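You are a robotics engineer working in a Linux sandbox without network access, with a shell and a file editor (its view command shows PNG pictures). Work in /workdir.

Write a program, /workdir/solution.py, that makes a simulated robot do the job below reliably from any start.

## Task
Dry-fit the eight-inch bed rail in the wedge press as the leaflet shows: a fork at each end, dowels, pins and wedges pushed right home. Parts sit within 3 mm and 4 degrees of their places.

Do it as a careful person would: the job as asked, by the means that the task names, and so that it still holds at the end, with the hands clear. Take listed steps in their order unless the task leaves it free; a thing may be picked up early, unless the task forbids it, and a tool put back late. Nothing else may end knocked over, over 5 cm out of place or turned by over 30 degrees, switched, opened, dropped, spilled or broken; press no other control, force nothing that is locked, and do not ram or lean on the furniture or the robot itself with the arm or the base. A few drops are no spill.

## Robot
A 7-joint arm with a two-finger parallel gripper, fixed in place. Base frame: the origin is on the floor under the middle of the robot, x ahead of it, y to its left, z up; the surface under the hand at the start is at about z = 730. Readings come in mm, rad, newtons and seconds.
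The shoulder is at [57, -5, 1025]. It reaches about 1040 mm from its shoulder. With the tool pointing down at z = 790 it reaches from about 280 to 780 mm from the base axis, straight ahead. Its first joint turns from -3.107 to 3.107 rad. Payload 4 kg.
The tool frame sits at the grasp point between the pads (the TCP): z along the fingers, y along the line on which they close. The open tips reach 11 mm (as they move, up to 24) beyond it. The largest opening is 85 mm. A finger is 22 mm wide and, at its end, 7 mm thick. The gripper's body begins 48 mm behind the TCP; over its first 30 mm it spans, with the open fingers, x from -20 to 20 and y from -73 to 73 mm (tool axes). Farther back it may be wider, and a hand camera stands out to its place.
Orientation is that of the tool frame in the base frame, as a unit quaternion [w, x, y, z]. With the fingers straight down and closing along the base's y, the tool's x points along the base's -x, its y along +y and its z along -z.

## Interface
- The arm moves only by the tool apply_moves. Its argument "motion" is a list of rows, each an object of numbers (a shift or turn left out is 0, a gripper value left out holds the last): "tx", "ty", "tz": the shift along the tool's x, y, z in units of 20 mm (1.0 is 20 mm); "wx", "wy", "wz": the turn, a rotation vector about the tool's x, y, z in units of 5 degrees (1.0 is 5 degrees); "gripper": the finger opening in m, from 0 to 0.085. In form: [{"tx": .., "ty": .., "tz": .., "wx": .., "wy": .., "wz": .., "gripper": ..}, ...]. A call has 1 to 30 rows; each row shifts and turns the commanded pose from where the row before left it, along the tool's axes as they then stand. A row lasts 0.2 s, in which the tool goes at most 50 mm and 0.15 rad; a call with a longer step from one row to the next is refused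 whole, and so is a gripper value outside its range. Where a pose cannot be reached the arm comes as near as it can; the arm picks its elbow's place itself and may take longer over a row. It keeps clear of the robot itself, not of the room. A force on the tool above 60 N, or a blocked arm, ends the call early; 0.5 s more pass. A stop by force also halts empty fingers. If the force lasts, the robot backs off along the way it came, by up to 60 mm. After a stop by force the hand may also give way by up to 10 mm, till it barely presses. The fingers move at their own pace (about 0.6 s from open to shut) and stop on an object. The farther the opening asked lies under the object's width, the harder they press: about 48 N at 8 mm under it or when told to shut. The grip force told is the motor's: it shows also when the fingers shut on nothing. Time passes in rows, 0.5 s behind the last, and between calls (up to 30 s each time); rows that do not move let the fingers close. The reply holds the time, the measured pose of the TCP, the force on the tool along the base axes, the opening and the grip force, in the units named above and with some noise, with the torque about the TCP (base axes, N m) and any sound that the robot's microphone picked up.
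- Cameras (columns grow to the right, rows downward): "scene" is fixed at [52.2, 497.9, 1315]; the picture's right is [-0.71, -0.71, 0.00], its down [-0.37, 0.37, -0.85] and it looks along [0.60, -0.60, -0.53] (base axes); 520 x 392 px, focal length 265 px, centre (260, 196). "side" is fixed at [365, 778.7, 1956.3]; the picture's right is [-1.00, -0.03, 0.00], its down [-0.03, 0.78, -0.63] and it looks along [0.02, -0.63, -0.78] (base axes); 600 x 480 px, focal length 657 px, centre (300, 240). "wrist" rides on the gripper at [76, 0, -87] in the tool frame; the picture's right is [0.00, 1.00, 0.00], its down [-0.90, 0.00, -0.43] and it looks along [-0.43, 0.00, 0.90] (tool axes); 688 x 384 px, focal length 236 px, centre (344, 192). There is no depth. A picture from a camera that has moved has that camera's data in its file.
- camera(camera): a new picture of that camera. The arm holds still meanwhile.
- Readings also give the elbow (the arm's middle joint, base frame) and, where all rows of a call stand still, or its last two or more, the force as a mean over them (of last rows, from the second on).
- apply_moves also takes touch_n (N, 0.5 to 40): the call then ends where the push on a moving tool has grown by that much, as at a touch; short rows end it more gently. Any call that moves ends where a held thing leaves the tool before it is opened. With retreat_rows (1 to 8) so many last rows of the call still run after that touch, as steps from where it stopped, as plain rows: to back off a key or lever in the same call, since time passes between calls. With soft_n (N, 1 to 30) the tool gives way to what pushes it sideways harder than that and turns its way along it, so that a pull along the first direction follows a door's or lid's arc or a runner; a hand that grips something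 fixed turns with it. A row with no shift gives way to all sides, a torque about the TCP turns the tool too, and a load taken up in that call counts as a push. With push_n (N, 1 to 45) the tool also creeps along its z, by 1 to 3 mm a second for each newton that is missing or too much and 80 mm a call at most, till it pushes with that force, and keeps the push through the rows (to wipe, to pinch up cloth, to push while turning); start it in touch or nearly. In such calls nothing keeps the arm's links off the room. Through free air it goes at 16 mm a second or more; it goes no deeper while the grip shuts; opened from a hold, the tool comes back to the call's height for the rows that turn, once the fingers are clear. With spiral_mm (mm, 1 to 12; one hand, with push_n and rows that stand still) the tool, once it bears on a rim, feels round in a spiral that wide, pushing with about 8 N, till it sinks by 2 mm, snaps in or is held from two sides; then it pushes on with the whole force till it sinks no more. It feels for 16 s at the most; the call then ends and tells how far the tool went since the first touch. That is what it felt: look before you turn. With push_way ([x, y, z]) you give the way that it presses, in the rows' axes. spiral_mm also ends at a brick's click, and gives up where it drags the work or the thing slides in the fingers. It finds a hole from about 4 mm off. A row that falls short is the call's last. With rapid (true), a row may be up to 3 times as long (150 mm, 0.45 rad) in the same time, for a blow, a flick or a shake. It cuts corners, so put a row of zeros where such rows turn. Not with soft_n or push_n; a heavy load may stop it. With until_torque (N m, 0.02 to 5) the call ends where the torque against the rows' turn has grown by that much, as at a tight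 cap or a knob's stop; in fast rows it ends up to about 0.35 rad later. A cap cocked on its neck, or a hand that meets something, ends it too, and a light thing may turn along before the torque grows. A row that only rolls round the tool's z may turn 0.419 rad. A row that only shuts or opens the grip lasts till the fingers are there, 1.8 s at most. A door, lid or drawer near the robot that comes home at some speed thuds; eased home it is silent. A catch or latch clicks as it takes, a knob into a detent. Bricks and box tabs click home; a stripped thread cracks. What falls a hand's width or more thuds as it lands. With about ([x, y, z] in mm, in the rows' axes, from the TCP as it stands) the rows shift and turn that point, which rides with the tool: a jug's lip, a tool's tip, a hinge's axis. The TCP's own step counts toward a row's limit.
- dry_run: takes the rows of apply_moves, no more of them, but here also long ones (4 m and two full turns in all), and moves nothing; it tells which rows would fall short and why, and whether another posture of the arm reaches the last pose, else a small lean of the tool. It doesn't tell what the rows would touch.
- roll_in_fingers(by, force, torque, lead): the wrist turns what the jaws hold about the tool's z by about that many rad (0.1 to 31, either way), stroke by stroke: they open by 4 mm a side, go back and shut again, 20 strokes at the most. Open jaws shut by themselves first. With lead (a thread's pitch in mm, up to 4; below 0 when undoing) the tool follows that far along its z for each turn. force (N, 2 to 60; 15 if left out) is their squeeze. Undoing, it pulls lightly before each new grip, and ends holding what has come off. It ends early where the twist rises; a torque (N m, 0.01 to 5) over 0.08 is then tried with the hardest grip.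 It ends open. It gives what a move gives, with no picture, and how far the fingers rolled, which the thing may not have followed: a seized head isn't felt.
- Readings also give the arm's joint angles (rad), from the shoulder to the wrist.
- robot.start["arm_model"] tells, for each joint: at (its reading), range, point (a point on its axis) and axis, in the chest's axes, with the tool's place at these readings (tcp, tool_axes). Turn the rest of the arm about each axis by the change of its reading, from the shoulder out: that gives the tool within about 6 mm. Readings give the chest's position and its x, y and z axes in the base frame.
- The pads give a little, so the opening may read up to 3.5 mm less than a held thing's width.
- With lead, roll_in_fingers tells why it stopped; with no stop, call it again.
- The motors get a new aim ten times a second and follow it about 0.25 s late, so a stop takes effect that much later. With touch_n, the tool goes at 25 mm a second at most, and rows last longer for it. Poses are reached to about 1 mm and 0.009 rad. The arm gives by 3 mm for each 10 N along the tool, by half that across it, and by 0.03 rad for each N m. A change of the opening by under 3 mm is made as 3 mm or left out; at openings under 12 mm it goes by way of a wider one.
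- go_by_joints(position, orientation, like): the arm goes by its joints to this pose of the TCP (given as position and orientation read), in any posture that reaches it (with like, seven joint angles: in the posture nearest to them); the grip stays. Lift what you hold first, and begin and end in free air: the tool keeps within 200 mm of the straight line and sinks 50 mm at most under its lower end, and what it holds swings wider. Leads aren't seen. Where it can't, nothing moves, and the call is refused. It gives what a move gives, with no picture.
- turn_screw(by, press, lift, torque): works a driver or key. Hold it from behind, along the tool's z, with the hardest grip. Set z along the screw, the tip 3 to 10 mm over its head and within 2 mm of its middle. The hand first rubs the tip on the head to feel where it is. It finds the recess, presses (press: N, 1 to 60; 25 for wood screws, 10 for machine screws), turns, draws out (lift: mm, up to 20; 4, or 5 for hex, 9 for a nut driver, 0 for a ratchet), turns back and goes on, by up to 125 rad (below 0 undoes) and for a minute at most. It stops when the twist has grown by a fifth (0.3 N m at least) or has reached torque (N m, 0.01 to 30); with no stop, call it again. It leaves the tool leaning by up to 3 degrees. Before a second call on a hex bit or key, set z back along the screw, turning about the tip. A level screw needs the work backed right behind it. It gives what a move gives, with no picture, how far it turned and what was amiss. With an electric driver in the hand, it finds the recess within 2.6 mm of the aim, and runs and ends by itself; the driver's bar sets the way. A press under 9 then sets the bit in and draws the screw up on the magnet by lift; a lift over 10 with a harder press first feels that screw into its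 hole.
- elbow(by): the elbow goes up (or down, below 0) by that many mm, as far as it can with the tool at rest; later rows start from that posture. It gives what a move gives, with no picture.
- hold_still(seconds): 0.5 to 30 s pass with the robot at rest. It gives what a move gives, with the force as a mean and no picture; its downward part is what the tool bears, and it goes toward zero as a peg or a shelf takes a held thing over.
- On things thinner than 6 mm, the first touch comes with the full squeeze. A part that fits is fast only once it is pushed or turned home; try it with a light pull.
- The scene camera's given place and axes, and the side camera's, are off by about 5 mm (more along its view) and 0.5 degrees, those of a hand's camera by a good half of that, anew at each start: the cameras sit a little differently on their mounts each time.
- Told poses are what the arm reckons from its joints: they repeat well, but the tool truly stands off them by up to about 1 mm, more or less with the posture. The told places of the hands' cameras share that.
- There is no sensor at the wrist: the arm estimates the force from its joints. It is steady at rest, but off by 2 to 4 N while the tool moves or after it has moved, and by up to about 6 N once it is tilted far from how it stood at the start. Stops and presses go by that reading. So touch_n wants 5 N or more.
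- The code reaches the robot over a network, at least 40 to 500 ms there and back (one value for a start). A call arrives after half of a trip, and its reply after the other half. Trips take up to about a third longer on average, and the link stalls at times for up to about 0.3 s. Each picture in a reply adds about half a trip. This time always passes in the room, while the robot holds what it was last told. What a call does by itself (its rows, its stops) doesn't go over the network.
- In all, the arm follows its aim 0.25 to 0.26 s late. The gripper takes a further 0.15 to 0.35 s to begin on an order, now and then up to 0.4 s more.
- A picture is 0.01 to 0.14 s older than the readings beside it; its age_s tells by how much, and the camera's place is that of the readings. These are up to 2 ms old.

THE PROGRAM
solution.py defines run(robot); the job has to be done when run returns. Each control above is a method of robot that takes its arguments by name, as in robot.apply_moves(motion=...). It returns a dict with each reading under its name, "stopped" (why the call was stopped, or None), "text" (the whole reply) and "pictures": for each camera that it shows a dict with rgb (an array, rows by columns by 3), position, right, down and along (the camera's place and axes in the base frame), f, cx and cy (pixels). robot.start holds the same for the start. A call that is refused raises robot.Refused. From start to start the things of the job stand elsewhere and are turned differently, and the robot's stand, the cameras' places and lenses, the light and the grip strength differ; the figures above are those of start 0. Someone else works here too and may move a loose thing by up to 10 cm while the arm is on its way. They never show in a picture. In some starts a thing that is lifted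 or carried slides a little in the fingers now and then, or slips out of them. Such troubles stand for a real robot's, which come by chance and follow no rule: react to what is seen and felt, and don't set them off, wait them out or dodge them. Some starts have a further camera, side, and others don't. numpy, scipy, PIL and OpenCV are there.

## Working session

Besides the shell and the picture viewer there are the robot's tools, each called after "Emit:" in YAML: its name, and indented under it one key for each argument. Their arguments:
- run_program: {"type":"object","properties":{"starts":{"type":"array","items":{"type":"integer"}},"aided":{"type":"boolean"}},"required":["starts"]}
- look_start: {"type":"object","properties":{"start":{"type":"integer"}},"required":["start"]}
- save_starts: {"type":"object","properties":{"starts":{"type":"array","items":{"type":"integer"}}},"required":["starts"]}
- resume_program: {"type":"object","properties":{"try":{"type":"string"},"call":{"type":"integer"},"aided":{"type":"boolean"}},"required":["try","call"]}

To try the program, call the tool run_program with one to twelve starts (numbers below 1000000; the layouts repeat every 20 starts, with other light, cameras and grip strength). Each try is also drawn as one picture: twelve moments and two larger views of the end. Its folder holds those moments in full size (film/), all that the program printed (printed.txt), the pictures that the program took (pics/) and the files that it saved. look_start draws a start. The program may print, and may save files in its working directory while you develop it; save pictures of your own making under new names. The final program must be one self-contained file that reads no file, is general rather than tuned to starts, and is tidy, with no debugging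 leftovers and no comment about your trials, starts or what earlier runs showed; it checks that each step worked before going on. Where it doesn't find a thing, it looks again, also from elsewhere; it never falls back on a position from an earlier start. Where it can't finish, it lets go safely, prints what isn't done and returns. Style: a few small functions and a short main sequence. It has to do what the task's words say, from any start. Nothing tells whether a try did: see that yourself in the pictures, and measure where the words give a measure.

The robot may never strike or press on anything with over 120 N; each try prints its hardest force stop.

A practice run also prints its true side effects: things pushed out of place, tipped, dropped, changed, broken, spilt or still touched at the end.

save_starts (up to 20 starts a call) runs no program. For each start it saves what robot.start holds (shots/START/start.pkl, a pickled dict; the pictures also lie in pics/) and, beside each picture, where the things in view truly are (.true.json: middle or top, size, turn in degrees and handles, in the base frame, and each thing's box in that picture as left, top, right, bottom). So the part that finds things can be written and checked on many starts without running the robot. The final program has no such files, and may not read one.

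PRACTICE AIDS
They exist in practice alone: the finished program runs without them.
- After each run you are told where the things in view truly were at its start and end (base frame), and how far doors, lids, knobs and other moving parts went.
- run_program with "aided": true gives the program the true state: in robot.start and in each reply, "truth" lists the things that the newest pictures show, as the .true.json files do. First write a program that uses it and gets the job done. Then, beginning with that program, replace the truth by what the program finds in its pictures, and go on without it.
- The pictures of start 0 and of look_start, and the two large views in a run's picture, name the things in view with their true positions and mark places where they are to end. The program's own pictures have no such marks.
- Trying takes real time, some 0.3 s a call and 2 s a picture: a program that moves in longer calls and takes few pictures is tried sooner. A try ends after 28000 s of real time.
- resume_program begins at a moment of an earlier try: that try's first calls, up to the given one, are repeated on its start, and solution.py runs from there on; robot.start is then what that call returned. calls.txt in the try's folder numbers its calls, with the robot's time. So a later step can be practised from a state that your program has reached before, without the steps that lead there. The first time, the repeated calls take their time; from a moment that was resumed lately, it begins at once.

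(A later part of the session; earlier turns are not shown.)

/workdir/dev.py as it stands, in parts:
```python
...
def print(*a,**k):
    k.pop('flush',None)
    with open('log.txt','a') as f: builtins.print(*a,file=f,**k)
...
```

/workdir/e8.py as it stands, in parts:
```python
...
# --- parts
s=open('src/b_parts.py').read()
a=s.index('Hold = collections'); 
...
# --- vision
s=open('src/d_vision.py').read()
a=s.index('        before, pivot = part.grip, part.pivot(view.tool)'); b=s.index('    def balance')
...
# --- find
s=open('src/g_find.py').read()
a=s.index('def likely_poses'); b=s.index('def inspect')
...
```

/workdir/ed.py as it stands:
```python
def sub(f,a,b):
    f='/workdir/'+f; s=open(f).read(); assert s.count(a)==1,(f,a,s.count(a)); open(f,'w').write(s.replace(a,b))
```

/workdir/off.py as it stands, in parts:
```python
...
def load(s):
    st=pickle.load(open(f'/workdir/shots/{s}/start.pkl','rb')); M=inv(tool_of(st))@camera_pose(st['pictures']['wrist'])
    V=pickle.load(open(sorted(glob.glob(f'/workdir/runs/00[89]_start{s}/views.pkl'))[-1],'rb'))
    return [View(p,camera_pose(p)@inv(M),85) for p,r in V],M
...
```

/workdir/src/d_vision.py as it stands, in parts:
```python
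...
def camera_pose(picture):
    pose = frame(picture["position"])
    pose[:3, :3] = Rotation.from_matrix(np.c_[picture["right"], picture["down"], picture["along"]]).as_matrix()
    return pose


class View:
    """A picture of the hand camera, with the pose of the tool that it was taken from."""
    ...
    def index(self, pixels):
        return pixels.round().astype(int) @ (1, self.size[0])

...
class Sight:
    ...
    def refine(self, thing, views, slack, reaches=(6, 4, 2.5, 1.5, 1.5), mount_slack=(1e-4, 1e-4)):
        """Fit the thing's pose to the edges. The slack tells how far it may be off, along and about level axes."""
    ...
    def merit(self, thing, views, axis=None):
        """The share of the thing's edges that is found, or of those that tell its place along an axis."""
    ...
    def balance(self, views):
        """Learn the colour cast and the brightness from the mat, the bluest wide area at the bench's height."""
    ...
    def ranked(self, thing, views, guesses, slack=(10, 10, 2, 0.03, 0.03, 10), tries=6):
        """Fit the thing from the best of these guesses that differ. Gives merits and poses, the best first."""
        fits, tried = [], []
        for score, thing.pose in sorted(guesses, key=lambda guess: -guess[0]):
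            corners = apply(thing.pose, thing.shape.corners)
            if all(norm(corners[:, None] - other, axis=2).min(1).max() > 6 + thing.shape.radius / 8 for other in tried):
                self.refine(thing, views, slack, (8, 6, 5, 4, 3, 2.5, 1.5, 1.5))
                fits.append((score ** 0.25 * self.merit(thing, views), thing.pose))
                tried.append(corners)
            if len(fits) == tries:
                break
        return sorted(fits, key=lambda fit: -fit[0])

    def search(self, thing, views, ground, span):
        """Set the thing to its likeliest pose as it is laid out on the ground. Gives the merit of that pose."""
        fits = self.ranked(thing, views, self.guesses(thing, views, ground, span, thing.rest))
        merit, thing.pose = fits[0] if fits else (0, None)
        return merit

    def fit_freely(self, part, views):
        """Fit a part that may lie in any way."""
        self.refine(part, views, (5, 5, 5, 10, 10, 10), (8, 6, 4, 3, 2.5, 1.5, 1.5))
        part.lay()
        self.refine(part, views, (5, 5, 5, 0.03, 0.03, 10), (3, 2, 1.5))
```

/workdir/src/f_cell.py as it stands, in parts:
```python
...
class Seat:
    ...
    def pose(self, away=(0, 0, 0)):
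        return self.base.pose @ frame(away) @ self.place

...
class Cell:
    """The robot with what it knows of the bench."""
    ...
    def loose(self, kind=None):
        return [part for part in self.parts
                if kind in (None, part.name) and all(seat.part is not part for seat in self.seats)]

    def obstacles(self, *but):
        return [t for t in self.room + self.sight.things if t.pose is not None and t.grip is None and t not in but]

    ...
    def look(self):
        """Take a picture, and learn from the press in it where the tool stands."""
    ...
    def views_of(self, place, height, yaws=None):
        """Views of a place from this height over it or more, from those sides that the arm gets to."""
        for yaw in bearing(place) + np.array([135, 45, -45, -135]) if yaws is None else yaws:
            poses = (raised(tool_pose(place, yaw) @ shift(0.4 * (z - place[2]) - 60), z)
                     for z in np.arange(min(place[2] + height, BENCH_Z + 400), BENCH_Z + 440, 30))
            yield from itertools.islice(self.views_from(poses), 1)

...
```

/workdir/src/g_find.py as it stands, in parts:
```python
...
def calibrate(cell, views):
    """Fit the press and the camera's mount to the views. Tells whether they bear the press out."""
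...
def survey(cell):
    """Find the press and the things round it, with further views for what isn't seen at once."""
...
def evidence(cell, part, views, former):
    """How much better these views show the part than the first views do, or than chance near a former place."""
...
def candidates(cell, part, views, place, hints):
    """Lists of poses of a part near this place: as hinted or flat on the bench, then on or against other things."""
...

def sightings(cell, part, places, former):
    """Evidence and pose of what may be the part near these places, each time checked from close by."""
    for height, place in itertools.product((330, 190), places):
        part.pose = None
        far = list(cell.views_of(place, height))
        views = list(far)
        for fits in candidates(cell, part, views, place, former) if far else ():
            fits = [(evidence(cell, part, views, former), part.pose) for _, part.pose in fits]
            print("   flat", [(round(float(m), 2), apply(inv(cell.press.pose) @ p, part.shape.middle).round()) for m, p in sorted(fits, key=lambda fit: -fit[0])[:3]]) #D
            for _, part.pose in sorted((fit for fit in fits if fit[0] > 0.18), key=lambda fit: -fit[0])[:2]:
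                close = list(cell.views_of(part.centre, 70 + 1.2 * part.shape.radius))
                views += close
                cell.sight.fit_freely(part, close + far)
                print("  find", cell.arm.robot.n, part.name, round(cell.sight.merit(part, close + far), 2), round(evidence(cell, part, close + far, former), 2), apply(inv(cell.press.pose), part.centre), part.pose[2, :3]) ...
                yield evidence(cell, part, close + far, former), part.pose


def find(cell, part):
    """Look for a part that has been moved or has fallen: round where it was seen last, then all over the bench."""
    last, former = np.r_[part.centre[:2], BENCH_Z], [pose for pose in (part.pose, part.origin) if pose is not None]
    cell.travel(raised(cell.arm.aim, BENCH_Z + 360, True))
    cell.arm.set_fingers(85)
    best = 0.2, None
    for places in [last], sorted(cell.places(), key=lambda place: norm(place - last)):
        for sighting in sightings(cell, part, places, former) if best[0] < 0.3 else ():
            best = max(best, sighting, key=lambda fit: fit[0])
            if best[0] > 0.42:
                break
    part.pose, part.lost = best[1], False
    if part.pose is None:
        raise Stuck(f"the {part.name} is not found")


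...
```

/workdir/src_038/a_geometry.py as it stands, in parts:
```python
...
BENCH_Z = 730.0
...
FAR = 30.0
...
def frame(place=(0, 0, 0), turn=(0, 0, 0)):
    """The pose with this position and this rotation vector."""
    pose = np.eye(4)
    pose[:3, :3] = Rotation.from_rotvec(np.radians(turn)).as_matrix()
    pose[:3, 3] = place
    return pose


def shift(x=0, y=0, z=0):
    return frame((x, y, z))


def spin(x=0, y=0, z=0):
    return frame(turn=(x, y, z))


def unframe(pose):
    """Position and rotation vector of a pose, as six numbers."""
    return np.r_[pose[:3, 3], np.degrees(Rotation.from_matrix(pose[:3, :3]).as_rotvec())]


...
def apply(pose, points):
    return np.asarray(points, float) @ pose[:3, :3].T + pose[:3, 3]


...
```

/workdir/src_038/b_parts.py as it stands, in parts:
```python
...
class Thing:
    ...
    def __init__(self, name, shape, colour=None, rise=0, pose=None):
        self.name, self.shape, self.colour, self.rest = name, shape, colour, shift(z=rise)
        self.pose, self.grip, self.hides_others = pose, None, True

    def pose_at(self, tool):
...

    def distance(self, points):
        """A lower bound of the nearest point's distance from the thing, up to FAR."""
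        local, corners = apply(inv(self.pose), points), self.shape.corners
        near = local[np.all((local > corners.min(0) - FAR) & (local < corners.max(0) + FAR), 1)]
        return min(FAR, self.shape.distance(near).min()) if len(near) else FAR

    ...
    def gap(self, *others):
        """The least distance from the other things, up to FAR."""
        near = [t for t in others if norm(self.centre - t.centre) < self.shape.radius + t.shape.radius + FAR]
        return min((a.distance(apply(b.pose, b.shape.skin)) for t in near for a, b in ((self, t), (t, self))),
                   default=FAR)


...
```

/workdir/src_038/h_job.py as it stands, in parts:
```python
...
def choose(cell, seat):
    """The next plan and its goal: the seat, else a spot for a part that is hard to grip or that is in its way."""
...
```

```bash
cd /workdir && cat > pp.py <<'E'
import sys,cv2,numpy as np
run,scale,cols=sys.argv[1],float(sys.argv[2]),int(sys.argv[3]); ims=[]
for n in sys.argv[4:]:
    im=cv2.imread(f'runs/{run}/pics/{int(n):03d}_wrist.png'); im=cv2.resize(im,None,fx=scale,fy=scale,interpolation=cv2.INTER_AREA if scale<1 else cv2.INTER_CUBIC)
    cv2.putText(im,n,(5,20),0,0.7,(0,255,255),2); ims.append(im)
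while len(ims)%cols: ims.append(ims[0]*0)
cv2.imwrite('v/t.png',np.vstack([np.hstack(ims[i:i+cols]) for i in range(0,len(ims),cols)]))
E
python pp.py 038_start306 0.62 3 483 487 493 496 499 504 506 508 515 521 523 526 529 535 537
```

```text
(no output)
```

View /workdir/v/t.png

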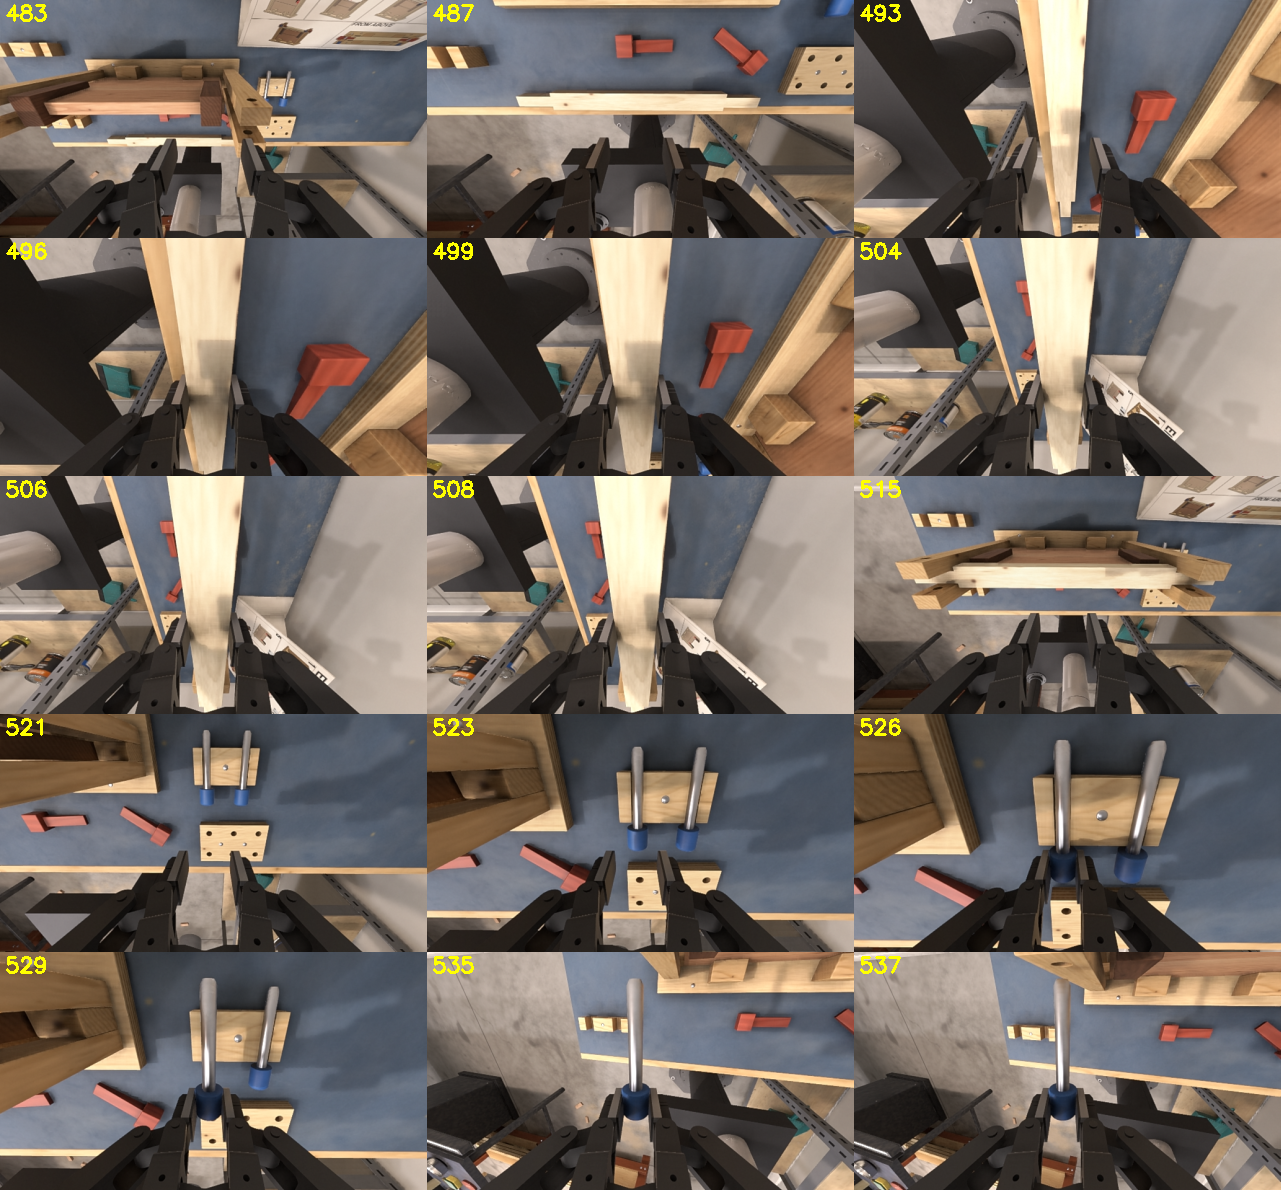

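```bash
cd /workdir && python pp.py 038_start306 0.62 3 580 582 599 601 604 607 618 621 625 629 637 640 643 647 654 && cp v/t.png v/t2.png && python pp.py 038_start306 0.62 3 656 659 662 668 670 693 695 698 702 713 716 719 722 731 734 740 745 755 757 760 763 771 773
```

```text
(no output)
```

View /workdir/v/t2.png

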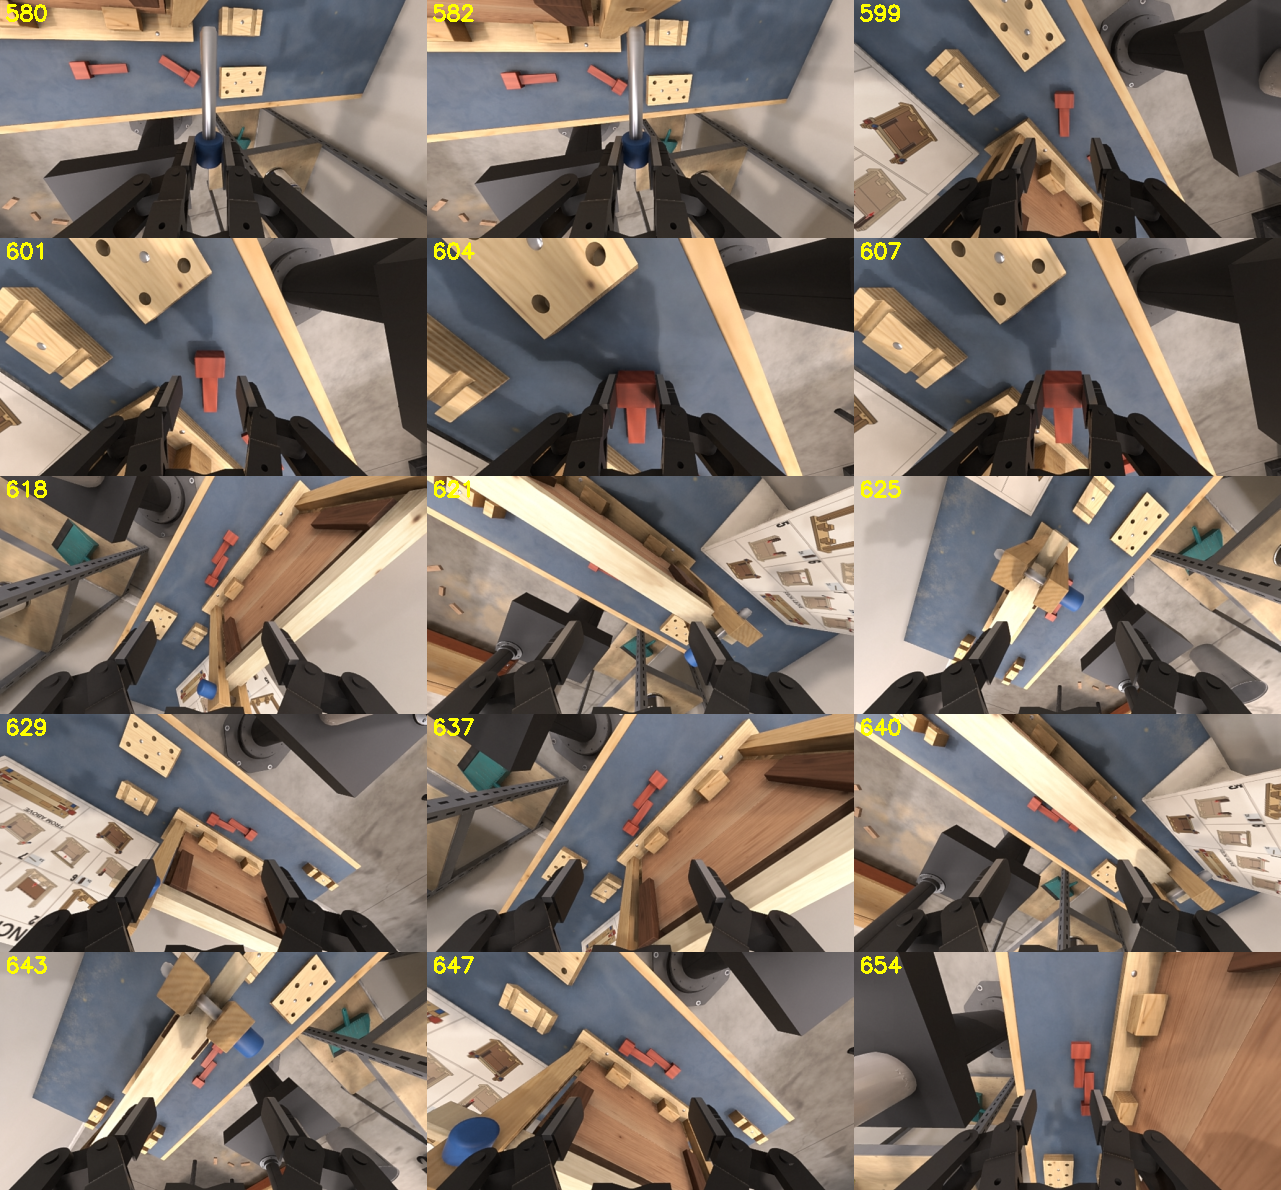

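View /workdir/v/t.png

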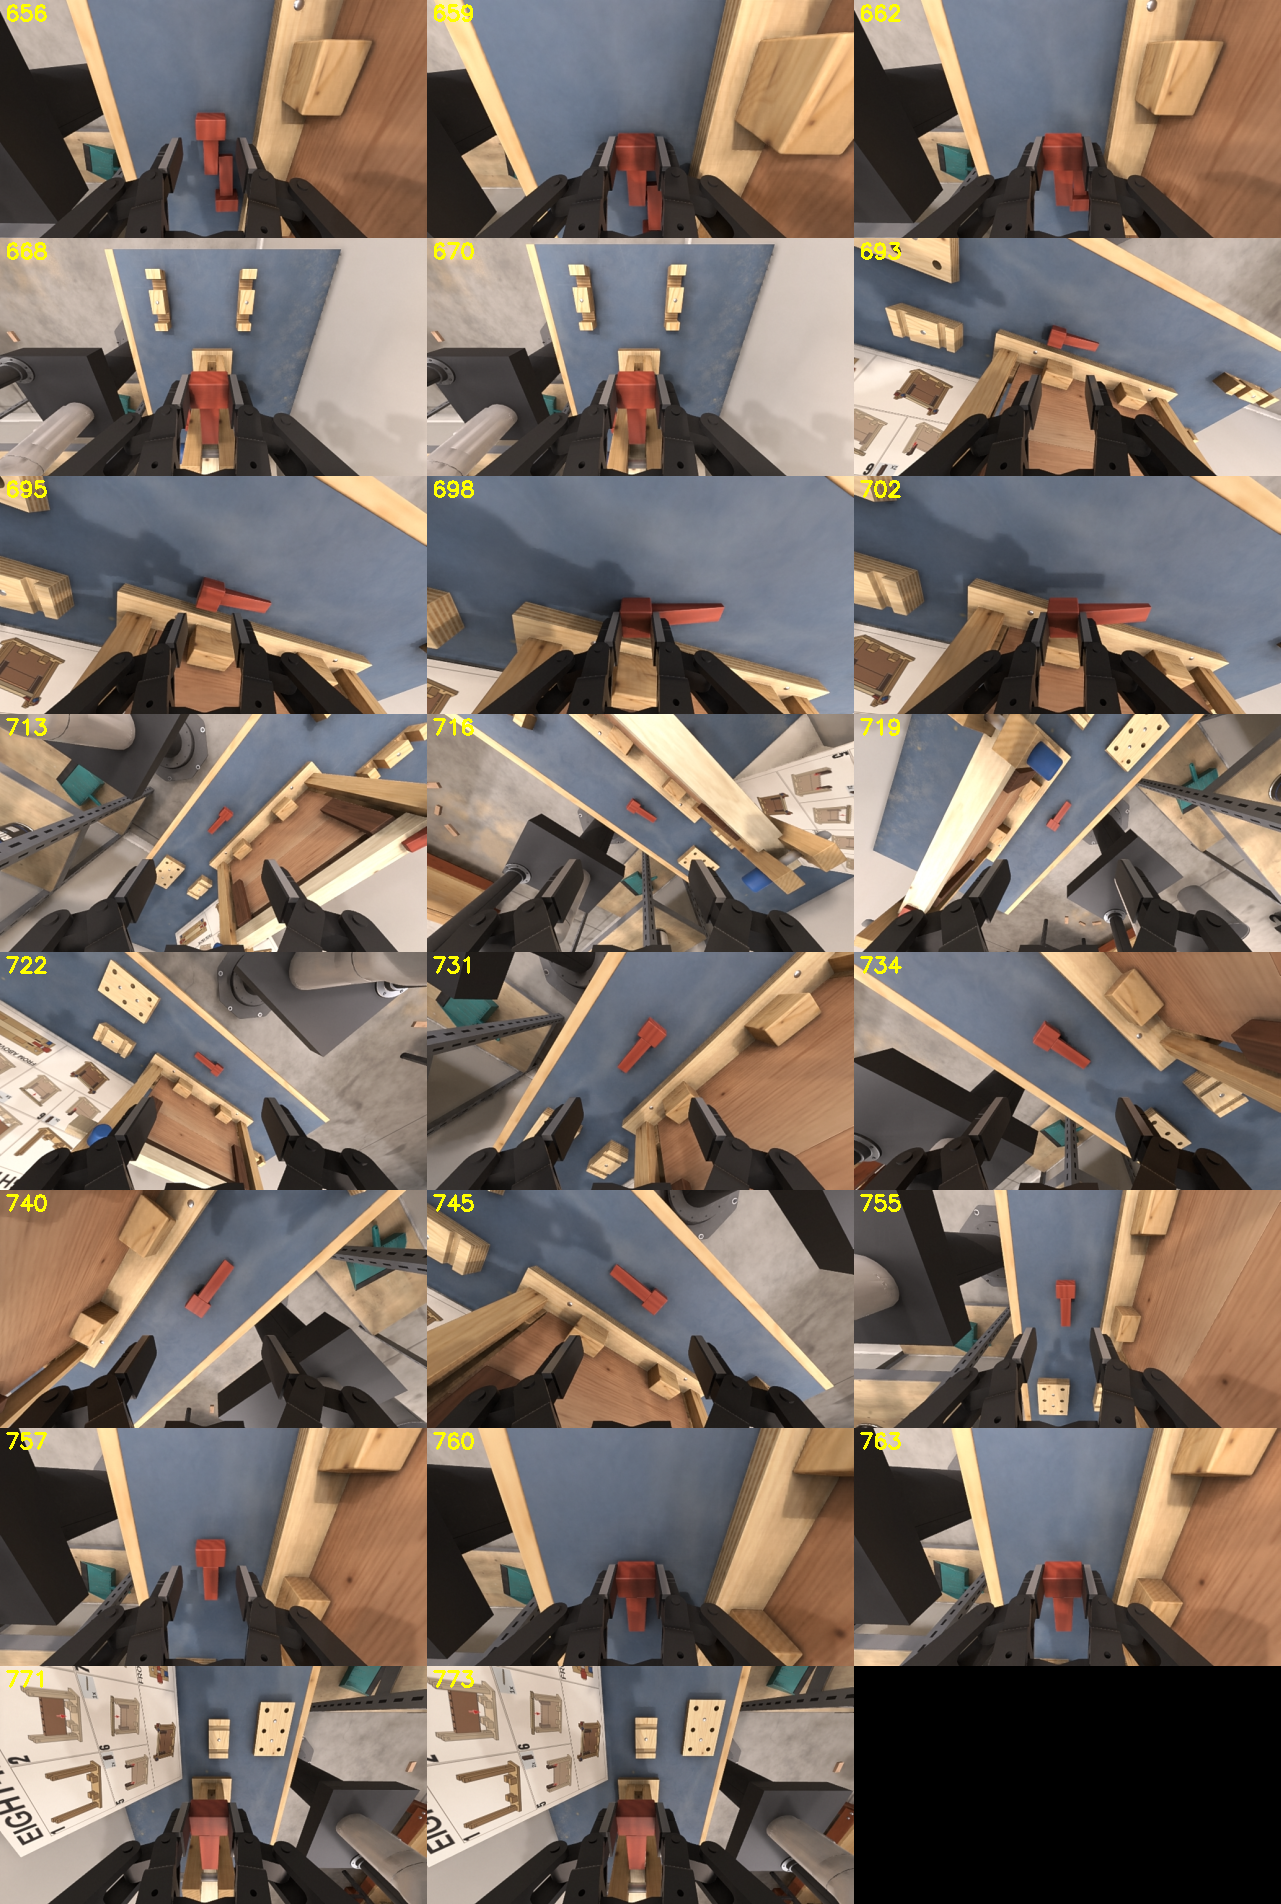

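```bash
cd /workdir && tail -42 runs/038_start306/calls.txt | tr '\n' ';'; python -c "
import cv2
a=cv2.imread('runs/038_start306/film/11_1308s.png'); print(a.shape)
b=cv2.imread('runs/038_start306/film/10_1129s.png')
import numpy as np
cv2.imwrite('v/t.png',np.vstack([cv2.resize(x,None,fx=1.6,fy=1.6,interpolation=cv2.INTER_CUBIC) for x in (b,a)]))"; grep -n camera runs/038_start306/calls.txt | tail -22 | awk -F'[: ]' '{printf "%s ",$2}'
```

```text
704 1247.3 s camera;705 1248.8 s apply_moves;706 1249.9 s apply_moves;707 1250.3 s camera;708 1254.6 s apply_moves;709 1258.0 s apply_moves;710 1260.5 s apply_moves;711 1263.0 s apply_moves;712 1265.5 s apply_moves;713 1266.9 s apply_moves;714 1267.4 s camera;715 1269.5 s apply_moves;716 1269.8 s camera;717 1273.0 s apply_moves;718 1275.7 s apply_moves;719 1276.8 s apply_moves;720 1277.9 s apply_moves;721 1279.0 s apply_moves;722 1280.1 s apply_moves;723 1281.2 s apply_moves;724 1282.3 s apply_moves;725 1283.3 s apply_moves;726 1284.3 s apply_moves;727 1285.5 s apply_moves;728 1286.6 s apply_moves;729 1288.3 s apply_moves;730 1290.6 s apply_moves;731 1292.5 s apply_moves;732 1293.7 s apply_moves;733 1294.7 s apply_moves;734 1295.8 s apply_moves;735 1296.8 s apply_moves;736 1297.9 s apply_moves;737 1298.9 s apply_moves;738 1299.9 s apply_moves;739 1301.0 s apply_moves;740 1302.0 s apply_moves;741 1303.0 s apply_moves;742 1304.1 s apply_moves;743 1305.5 s apply_moves;744 1306.7 s apply_moves;745 1308.3 s apply_moves;(400, 640, 3)
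606 609 614 616 639 641 644 647 658 661 664 667 675 678 684 689 699 701 704 707 714 716 
```

View /workdir/v/t.png

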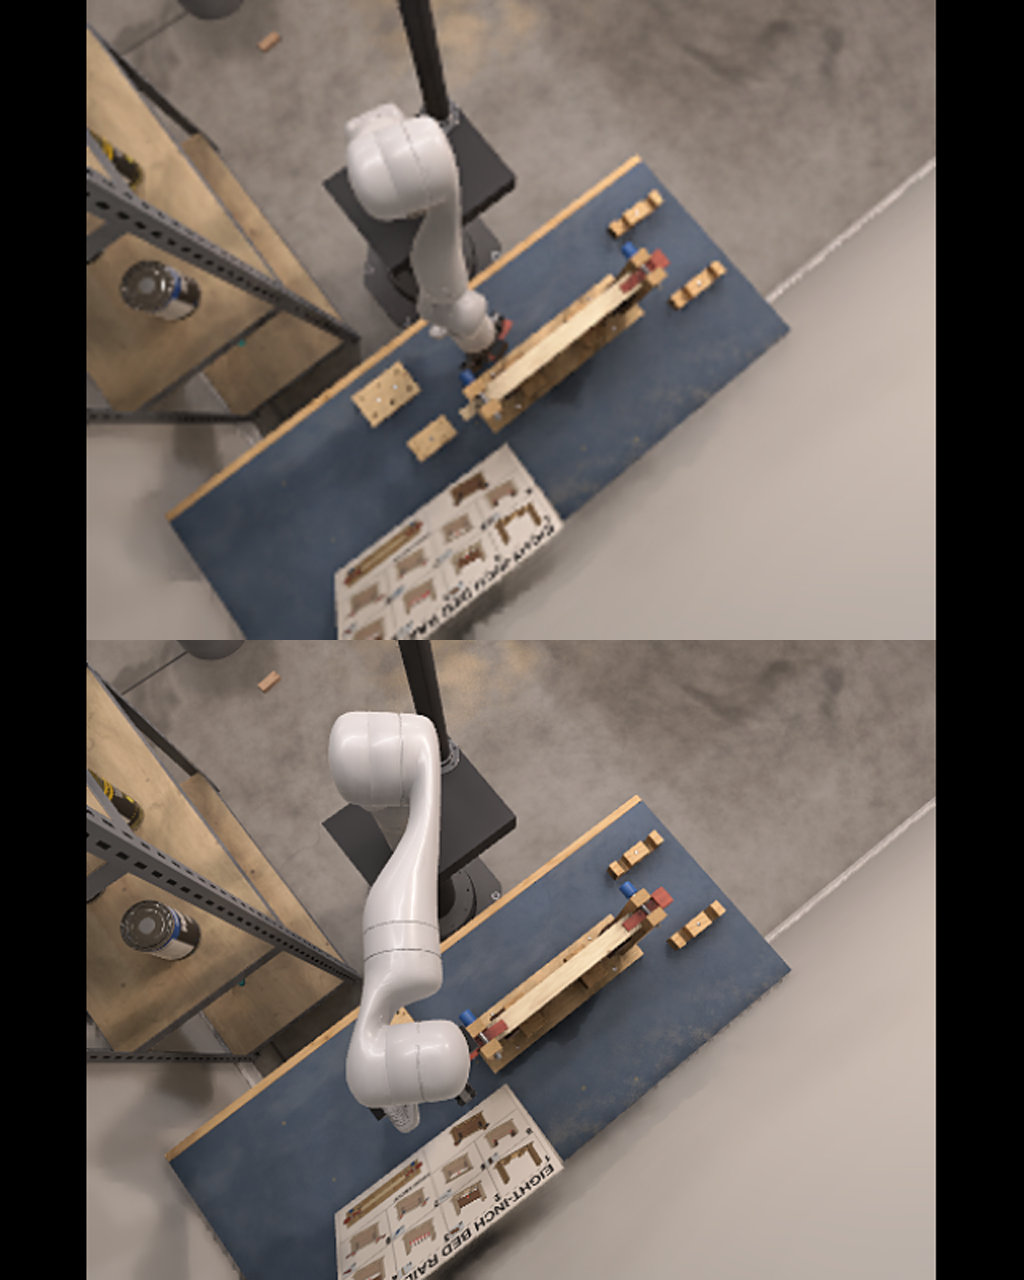

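```bash
cd /workdir && cp solution.py final_038.py && cat > solution.py <<'E'
def run(robot):
    print(robot.start['text'][:900])
E
```

```text
(no output)
```

Emit:
resume_program:
  try: "038_start306"
  call: 728

```text
start 306: the program ran to its end; ended at 1287 s after 0 calls; force stops 1, the hardest at 60 N; side effects: none; picture: runs/039_start306/film.png
truly, at the start (base frame, mm): wide cherry board middle [495.0, 396.0, 805.0], turned 0.0 degrees; narrow cherry board middle [495.0, 324.0, 773.0], turned 0.0 degrees; shouldered batten middle [319.0, 33.0, 741.0], turned -91.0 degrees; walnut fork middle [365.0, -391.0, 782.0], turned -94.0 degrees; steel pin middle [495.0, -244.0, 755.0], turned -90.0 degrees; red wedge middle [410.0, 22.0, 740.0], turned 91.0 degrees; walnut fork middle [485.0, -386.0, 782.0], turned -72.0 degrees; steel pin middle [495.0, -297.0, 755.0], turned -90.0 degrees; red wedge middle [403.0, -131.0, 740.0], turned -125.0 degrees; fluted dowel middle [348.0, -246.0, 756.0], turned -90.0 degrees; fluted dowel middle [348.0, -290.0, 756.0], turned -90.0 degrees; fluted dowel middle [348.0, -334.0, 756.0], turned -90.0 degrees; fluted dowel middle [392.0, -246.0, 756.0], turned -90.0 degrees; fluted dowel middle [392.0, -290.0, 756.0], turned -90.0 degrees; fluted dowel middle [392.0, -334.0, 756.0], turned -90.0 degrees
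truly, at the end (base frame, mm): wide cherry board middle [517.0, 36.0, 815.0], turned 90.0 degrees; narrow cherry board middle [517.0, 36.0, 916.0], turned 90.0 degrees; shouldered batten middle [517.0, 35.0, 976.0], turned -90.0 degrees; walnut fork middle [517.0, -93.0, 913.0], turned -90.0 degrees; steel pin middle [511.0, 208.0, 1003.0], turned -90.0 degrees; red wedge middle [518.0, 203.0, 997.0], turned 90.0 degrees; walnut fork middle [517.0, 165.0, 913.0], turned 90.0 degrees; steel pin middle [511.0, -138.0, 1003.0], turned 88.0 degrees; red wedge middle [517.0, -160.0, 993.0], turned -89.0 degrees; fluted dowel middle [517.0, -84.0, 881.0], turned 22.0 degrees; fluted dowel middle [517.0, -36.0, 881.0], turned -30.0 degrees; fluted dowel middle [517.0, 12.0, 881.0], turned 134.0 degrees; fluted dowel middle [517.0, 156.0, 881.0], turned -59.0 degrees; fluted dowel middle [517.0, 108.0, 881.0], turned -150.0 degrees; fluted dowel middle [517.0, 60.0, 881.0], turned 90.0 degrees; rail leaflet middle [692.0, -372.0, 863.0], turned -92.0 degrees
time_s: 1286.6
position: [516.9, -194.9, 1047.2]
orientation: [-0.001, -0.705, 0.709, 0.001]
wrist_force: [-1.8, -1.1, -1.2]
wrist_torque: [0.08, -0.05, -0.27]
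opening: 40.8
gripper_force: 0.0
joint angles: [-0.136, 0.473, 0.452, 1.269, -0.199, 1.445, -1.007]
elbow: [252.0, -32.0, 1397.8]
joints allow a turn about the tool's z of: [2.618, -5.061]
chest position: [-0.1, 0.1, 1024.8]
chest axes: [[1.0, 0.0, 0.0], [0.0, 1.0, 0.0], [0.0, 0.0, 1.0]]
stops so far: 1, the hardest at 60 N
```

```bash
cd /workdir && python -c "
import cv2,numpy as np
R='runs/038_start306/pics/%03d_wrist.png'
def c(n,x,y,r=70):
    im=cv2.imread(R%n)[max(0,y-r):y+r,x-r:x+r]; im=cv2.resize(im,(420,420),interpolation=cv2.INTER_CUBIC); cv2.putText(im,str(n),(5,20),0,0.7,(0,255,255),2); return im
cv2.imwrite('v/t.png',np.vstack([np.hstack([c(731,344,150),c(734,335,150),c(745,340,155)]),np.hstack([c(757,340,230),c(763,340,270),c(773,340,270)]),np.hstack([c(601,340,230),c(607,340,270),c(670,340,270)])]))"
```

```text
(no output)
```

View /workdir/v/t.png

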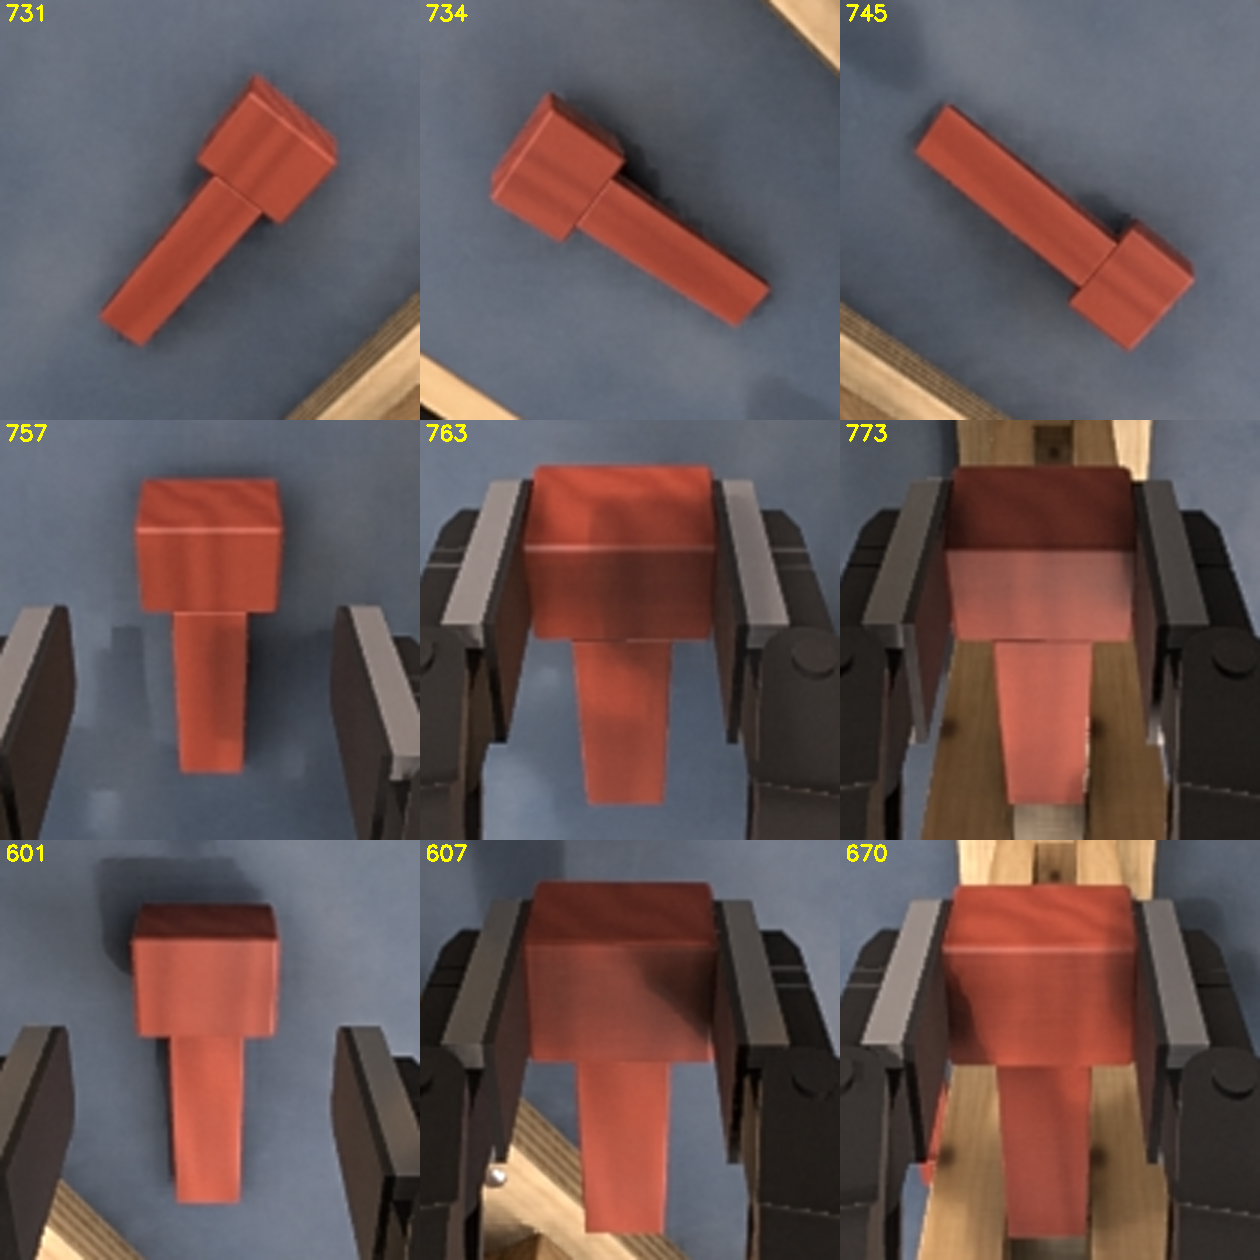

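```bash
cd /workdir && cp final_038.py solution.py && cat > offl.py <<'E'
# offline cell from the pictures of an unaided run
import glob,json,pickle,types,cv2,numpy as np
src=''.join(open(f).read() for f in sorted(glob.glob('/workdir/src/*.py')))
exec(compile(src,'src','exec'),globals())
np.set_printoptions(precision=2,suppress=True,linewidth=200)
TOLD=pickle.load(open('/workdir/runs/037_start202/state_0.pkl','rb'))['told']
def pic(run,n):
    p=json.load(open(f'/workdir/runs/{run}/pics/{n:03d}_wrist.json')); p['rgb']=cv2.imread(f'/workdir/runs/{run}/pics/{n:03d}_wrist.png')[...,::-1].copy(); return p
def numbers(run): return sorted(int(f.split('/')[-1].split('_')[0]) for f in glob.glob(f'/workdir/runs/{run}/pics/*_wrist.png'))
def make(run,first=None):
    ns=numbers(run)[4:15] if first is None else first
    tool=camera_pose(pic(run,0))@inv(TOLD)
    rob=types.SimpleNamespace(n=0,start=dict(position=tool[:3,3],orientation=np.roll(Rotation.from_matrix(tool[:3,:3]).as_quat(),1),opening=85,pictures={'wrist':pic(run,0)}))
    c=Cell(rob); c.run=run
    views=[View(pic(run,n),camera_pose(pic(run,n))@inv(TOLD),85) for n in ns]
    c.sight.balance(views); c.sight.search(c.press,views,shift(300,-100,BENCH_Z),(500,700)); calibrate(c,views); calibrate(c,views); c.sight.balance(views)
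    global find_press
    old=find_press; find_press=lambda cell: views
    survey(c); find_press=old
    return c
def view(c,n,opening=85):
    c.arm.robot.camera=lambda camera: {'pictures':{'wrist':pic(c.run,n)}}; c.arm.reading=dict(c.arm.reading,opening=opening)
    return c.look()
def seat_all(c,k):
    for s in c.seats[:k]:
        s.part=c.loose(s.kind)[0]; s.part.pose=s.pose()
E
cat > o38.py <<'E'
from offl import *
c=make('038_start306'); seat_all(c,14); part=c.loose('wedge')[0]; part.pose=None
far=[view(c,n) for n in (713,716,719,722)]; close=[view(c,n) for n in (731,734,740,745)]
P=c.press.pose; place=apply(P,(-60,110,0))
fits=next(candidates(c,part,far,place,[]))
for m,part.pose in fits[:6]:
    e=evidence(c,part,far,[]); a=(apply(inv(P),part.centre),part.pose[2,:3].copy()); c.sight.fit_freely(part,close+far)
    print(round(m,2),round(e,2),*a,'->',round(c.sight.merit(part,close+far),2),round(c.sight.merit(part,close),2),apply(inv(P),part.centre),part.pose[2,:3])
E
time python o38.py
```

```text
  PRESS 0.9061920559146626 [516.6   35.11 730.     0.04   0.01  89.96] 11
  PRESS 0.9065815710767469 [516.59  35.13 730.     0.05   0.01  89.96] 11
  found dowel block 0.89 [-325.1   146.95    0.22    0.      0.     -0.05]
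  found pin cradle 0.93 [-304.99   17.     -0.01   -0.     -0.      0.06]
  found wide board 1.0 [360.83  21.84   8.42  -0.    -0.    89.95]
  found narrow board 1.01 [289.14  21.85   7.39  -0.    -0.    89.97]
  found batten 0.99 [ -1.56 197.55  -0.05   0.    -0.    -0.53]
  found fork 0.99 [-426.07  151.58   -0.63    0.01   -0.    177.03]
  found fork 0.93 [-421.33   32.06   -0.14    0.01    0.01   17.69]
  found wedge 0.95 [  8.51 107.5   -0.48   0.     0.     0.92]
  found wedge 0.94 [-182.64  125.88   -0.39    0.     -0.    145.43]
  found pin 0.77 [-332.25   46.85   25.67    0.     -0.     90.15]
  found pin 0.76 [-278.73   46.74   25.26    0.      0.     90.21]
0.76 0.83 [-63.37 126.31   5.53] [ 0.21  0.   -0.98] -> 0.82 0.78 [-63.48 126.32   5.47] [ 0.21 -0.   -0.98]
0.64 0.71 [-65.48 126.28  12.64] [ 0. -0.  1.] -> 0.69 0.65 [-66.14 126.27  13.83] [ 0. -0.  1.]
0.61 0.72 [-65.47 126.32  12.61] [ 0. -0.  1.] -> 0.69 0.64 [-66.14 126.27  13.82] [ 0. -0.  1.]
0.46 0.54 [-64.88 129.67  11.03] [ 0.11 -0.99  0.  ] -> 0.46 0.39 [-64.36 129.74   2.59] [ 0.11 -0.99  0.  ]
0.41 0.43 [-64.66 130.65  11.79] [ 0.11 -0.99  0.  ] -> 0.5 0.43 [-64.53 132.18   4.26] [ 0.15 -0.96 -0.25]
0.32 0.29 [-62.65 118.67   9.53] [-0. -0.  1.] -> 0.38 0.32 [-64.27 122.44   9.89] [ 0. -0.  1.]
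real	0m46.988s
user	0m44.188s
sys	0m0.816s
```

```bash
cd /workdir && cat > e1.py <<'E'
from ed import sub
sub('src/b_parts.py',"""        self.pose, self.grip, self.hides_others = pose, None, True
""","""        self.pose, self.grip, self.hides_others, self.axis = pose, None, True, np.zeros(3)
""")
sub('src/b_parts.py',"""    def distance(self, points):
        \"\"\"A lower bound of the nearest point's distance from the thing, up to FAR.\"\"\"
""","""    def lies_as(self, pose):
        \"\"\"Whether the thing takes up about the same room as at that pose, and the same way up unless it is round.\"\"\"
        corners, others = apply(self.pose, self.shape.corners), apply(pose, self.shape.corners)
        return (norm(corners[:, None] - others, axis=2).min(1).max() < 6 + self.shape.radius / 8
                and (self.axis.any() or self.pose[:3, 2] @ pose[:3, 2] > 0))

    def distance(self, points):
        \"\"\"A lower bound of the nearest point's distance from the thing, up to FAR.\"\"\"
""")
sub('src/d_vision.py',"""            corners = apply(thing.pose, thing.shape.corners)
            if all(norm(corners[:, None] - other, axis=2).min(1).max() > 6 + thing.shape.radius / 8 for other in tried):
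                self.refine(thing, views, slack, (8, 6, 5, 4, 3, 2.5, 1.5, 1.5))
                fits.append((score ** 0.25 * self.merit(thing, views), thing.pose))
                tried.append(corners)
""","""            if not any(map(thing.lies_as, tried)):
                tried.append(thing.pose)
                self.refine(thing, views, slack, (8, 6, 5, 4, 3, 2.5, 1.5, 1.5))
                fits.append((score ** 0.25 * self.merit(thing, views), thing.pose))
""")
s=open('src/g_find.py').read()
a=s.index('def sightings'); b=s.index('def find(cell')
s=s[:a]+'''def by_place(part, fits):
    """The poses of the likely fits, in groups that have the part at about the same place, the best first."""
    groups = {}
    for _, part.pose in sorted((fit for fit in fits if fit[0] > 0.18), key=lambda fit: -fit[0]):
        place = next((place for place in groups if norm(place - part.centre) < part.shape.radius / 2), part.centre)
        groups.setdefault(tuple(place), []).append(part.pose)
    return list(groups.items())


def sightings(cell, part, places, former):
    """Evidence and pose of what may be the part near these places, each time checked from close by."""
    for height, place in itertools.product((330, 190), places):
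        part.pose = None
        far = list(cell.views_of(place, height))
        views = list(far)
        for fits in candidates(cell, part, views, place, former) if far else ():
            fits = [(evidence(cell, part, views, former), part.pose) for _, part.pose in fits]
            print("   flat", [(round(float(m), 2), apply(inv(cell.press.pose) @ p, part.shape.middle).round()) for m, p in sorted(fits, key=lambda fit: -fit[0])[:3]]) #D
            for centre, poses in by_place(part, fits)[:2]:
                part.pose, rivals = poses[0], []
                close = list(cell.views_of(np.array(centre), 70 + 1.2 * part.shape.radius))
                views += close
                for part.pose in poses[:5]:
                    cell.sight.fit_freely(part, close + far)
                    rivals.append((evidence(cell, part, close + far, former), part.pose))
                    print("  find", cell.arm.robot.n, part.name, round(cell.sight.merit(part, close + far), 2), round(rivals[-1][0], 2), apply(inv(cell.press.pose), part.centre), part.pose[2, :3]) #D
                yield max(rivals, key=lambda fit: fit[0])


'''+s[b:]
open('src/g_find.py','w').write(s)
E
python e1.py; cat > o38.py <<'E'
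from offl import *
c=make('038_start306'); seat_all(c,14); part=c.loose('wedge')[0]; part.pose=None
far=[view(c,n) for n in (713,716,719,722)]; close=[view(c,n) for n in (731,734,740,745)]
P=c.press.pose; place=apply(P,(-60,110,0))
it=iter([far,close]); c.views_of=lambda *a: next(it)
hint=P@frame((-45,126,0),(0,0,0))
print(next(sightings(c,part,[place],[hint,hint@spin(z=180)])))
pickle.dump((P,[t.pose for t in c.sight.things]),open('/tmp/s306.pkl','wb'))
E
time python o38.py | tail -12
```

```text
  found pin 0.77 [-332.25   46.85   25.67    0.     -0.     90.15]
  found pin 0.76 [-278.73   46.74   25.26    0.      0.     90.21]
   flat [(0.83, array([-63., 126.,   6.])), (0.83, array([-63., 126.,   6.])), (0.72, array([-65., 126.,  13.]))]
  find 0 wedge 0.82 0.76 [-63.48 126.32   5.47] [ 0.21 -0.   -0.98]
  find 0 wedge 0.82 0.76 [-63.48 126.32   5.47] [ 0.21 -0.   -0.98]
  find 0 wedge 0.69 0.64 [-66.14 126.27  13.83] [ 0. -0.  1.]
  find 0 wedge 0.69 0.63 [-66.14 126.27  13.82] [ 0. -0.  1.]
  find 0 wedge 0.69 0.64 [-66.14 126.27  13.83] [ 0. -0.  1.]
(np.float64(0.7623032922205212), array([[ -0.04,   1.  ,  -0.01, 389.49],
       [  0.98,   0.04,   0.21,  -9.67],
       [  0.21,  -0.  ,  -0.98, 749.7 ],
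       [  0.  ,   0.  ,   0.  ,   1.  ]]))
real	0m44.409s
user	0m43.423s
sys	0m0.641s
```

```bash
cd /workdir && nproc && ls runs/*/state_14.pkl | tr '\n' ' ' && cat > mc.py <<'E'
import sys,time,glob,re
from offl import *
from multiprocessing import Pool
def cell_from(path):
    d=pickle.load(open(path,'rb'))
    rob=types.SimpleNamespace(n=0,start=dict(d['reading'],pictures={'wrist':dict(position=(0,0,0),right=(1,0,0),down=(0,1,0),along=(0,0,1))}))
    c=Cell(rob)
    for t,x in zip(c.sight.things,d['things']): t.__dict__.update({k:v for k,v in x.items() if k in('pose','hides_others')})
    for s,(i,_) in zip(c.seats,d['seats']): s.part=None if i is None else c.parts[i]
    c.bench.pose=c.walls.pose=c.rack.pose=c.press.pose
    return c
K={'dowel':(1,6),'fork':(8,9),'batten':(10,10),'pin':(11,12),'wedge':(13,14)}
def job(a):
    kind,li,seed=a; rng=np.random.default_rng(seed); k=rng.integers(K[kind][0],K[kind][1]+1)
    paths={int(re.search(r'start(\d+)',p)[1])%20:p for p in sorted(glob.glob(f'runs/03[157]*/state_{k}.pkl'))}
    lay=rng.choice(list(paths)); c=cell_from(paths[lay]); seat=c.seats[k]
    parts=c.loose(kind); part=parts[rng.integers(len(parts))]
    for p in parts:
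        if p is not part: c.parts.remove(p)
    at=apply(inv(c.press.pose),part.centre); rest=part.lies[li]; mid=apply(rest,part.shape.middle)*(1,1,0)
    to=apply(inv(c.press.pose),apply(seat.pose(),part.shape.middle))
    while True:
        xy=at[:2]+(to-at)[:2]*rng.uniform(0,1)**3+rng.normal(size=2)*55
        part.pose=c.press.pose@frame((*xy,0),(0,0,rng.uniform(0,360)))@frame(-mid)@rest
        if part.gap(*[t for t in c.obstacles(part) if t.name!='bench'])>0.5 and xy[1]<225 and xy[0]<420: break
    start=unframe(inv(c.press.pose)@part.pose@inv(rest)@frame(mid)); t=time.time(); n=0
    try:
        for n in range(5):
            plan,goal=choose(c,seat)
            if goal is seat: break
            plan.part.pose=goal.pose()
        else: n=-2
    except Stuck: n=-1-n*10
    return lay,n,start[[0,1,5]].round(),round(time.time()-t)
if __name__=='__main__':
    kind=sys.argv[1]; N=int(sys.argv[2])
    for li in map(int,sys.argv[3:]):
        with Pool(int(__import__('os').cpu_count())) as p: R=p.map(job,[(kind,li,s) for s in range(N)],1)
        print(kind,li,dict(collections.Counter(r[1] for r in R)),'max t',max(r[3] for r in R))
        print('   ',' '.join(f'{r[0]}:{r[2].astype(int).tolist()}' for r in R if r[1]<0),flush=True)
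E
time python mc.py wedge 24 0 4
```

```text
2
runs/018_start0/state_14.pkl runs/022_start34/state_14.pkl runs/022_start37/state_14.pkl runs/026_start100/state_14.pkl runs/026_start101/state_14.pkl runs/026_start102/state_14.pkl runs/026_start103/state_14.pkl runs/026_start105/state_14.pkl runs/026_start109/state_14.pkl runs/026_start111/state_14.pkl runs/026_start112/state_14.pkl runs/026_start115/state_14.pkl runs/026_start117/state_14.pkl runs/026_start118/state_14.pkl runs/027_start100/state_14.pkl runs/027_start108/state_14.pkl runs/027_start117/state_14.pkl runs/031_start161/state_14.pkl runs/031_start167/state_14.pkl runs/031_start168/state_14.pkl runs/031_start172/state_14.pkl runs/031_start174/state_14.pkl runs/031_start177/state_14.pkl runs/033_start186/state_14.pkl runs/035_start200/state_14.pkl runs/035_start204/state_14.pkl runs/035_start205/state_14.pkl runs/035_start206/state_14.pkl runs/035_start209/state_14.pkl runs/035_start211/state_14.pkl runs/035_start213/state_14.pkl runs/035_start215/state_14.pkl runs/035_start216/state_14.pkl runs/035_start218/state_14.pkl runs/037_start202/state_14.pkl runs/037_start208/state_14.pkl runs/037_start214/state_14.pkl runs/037_start217/state_14.pkl wedge 0 {0: 18, 1: 6} max t 3
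    
wedge 4 {2: 8, -1: 16} max t 7
    14:[-26, 106, 99] 7:[-125, 87, 155] 15:[-25, 101, -179] 6:[-156, 164, 119] 9:[-140, 105, -73] 17:[49, 139, 39] 8:[-70, 149, -136] 16:[-148, 84, -12] 11:[185, 164, 165] 6:[-108, 161, -136] 16:[-135, 125, 59] 0:[-13, 110, 171] 4:[44, 118, 156] 14:[143, 110, 147] 15:[-117, 87, 170] 11:[30, 143, -53]
real	0m39.854s
user	1m9.155s
sys	0m0.171s
```

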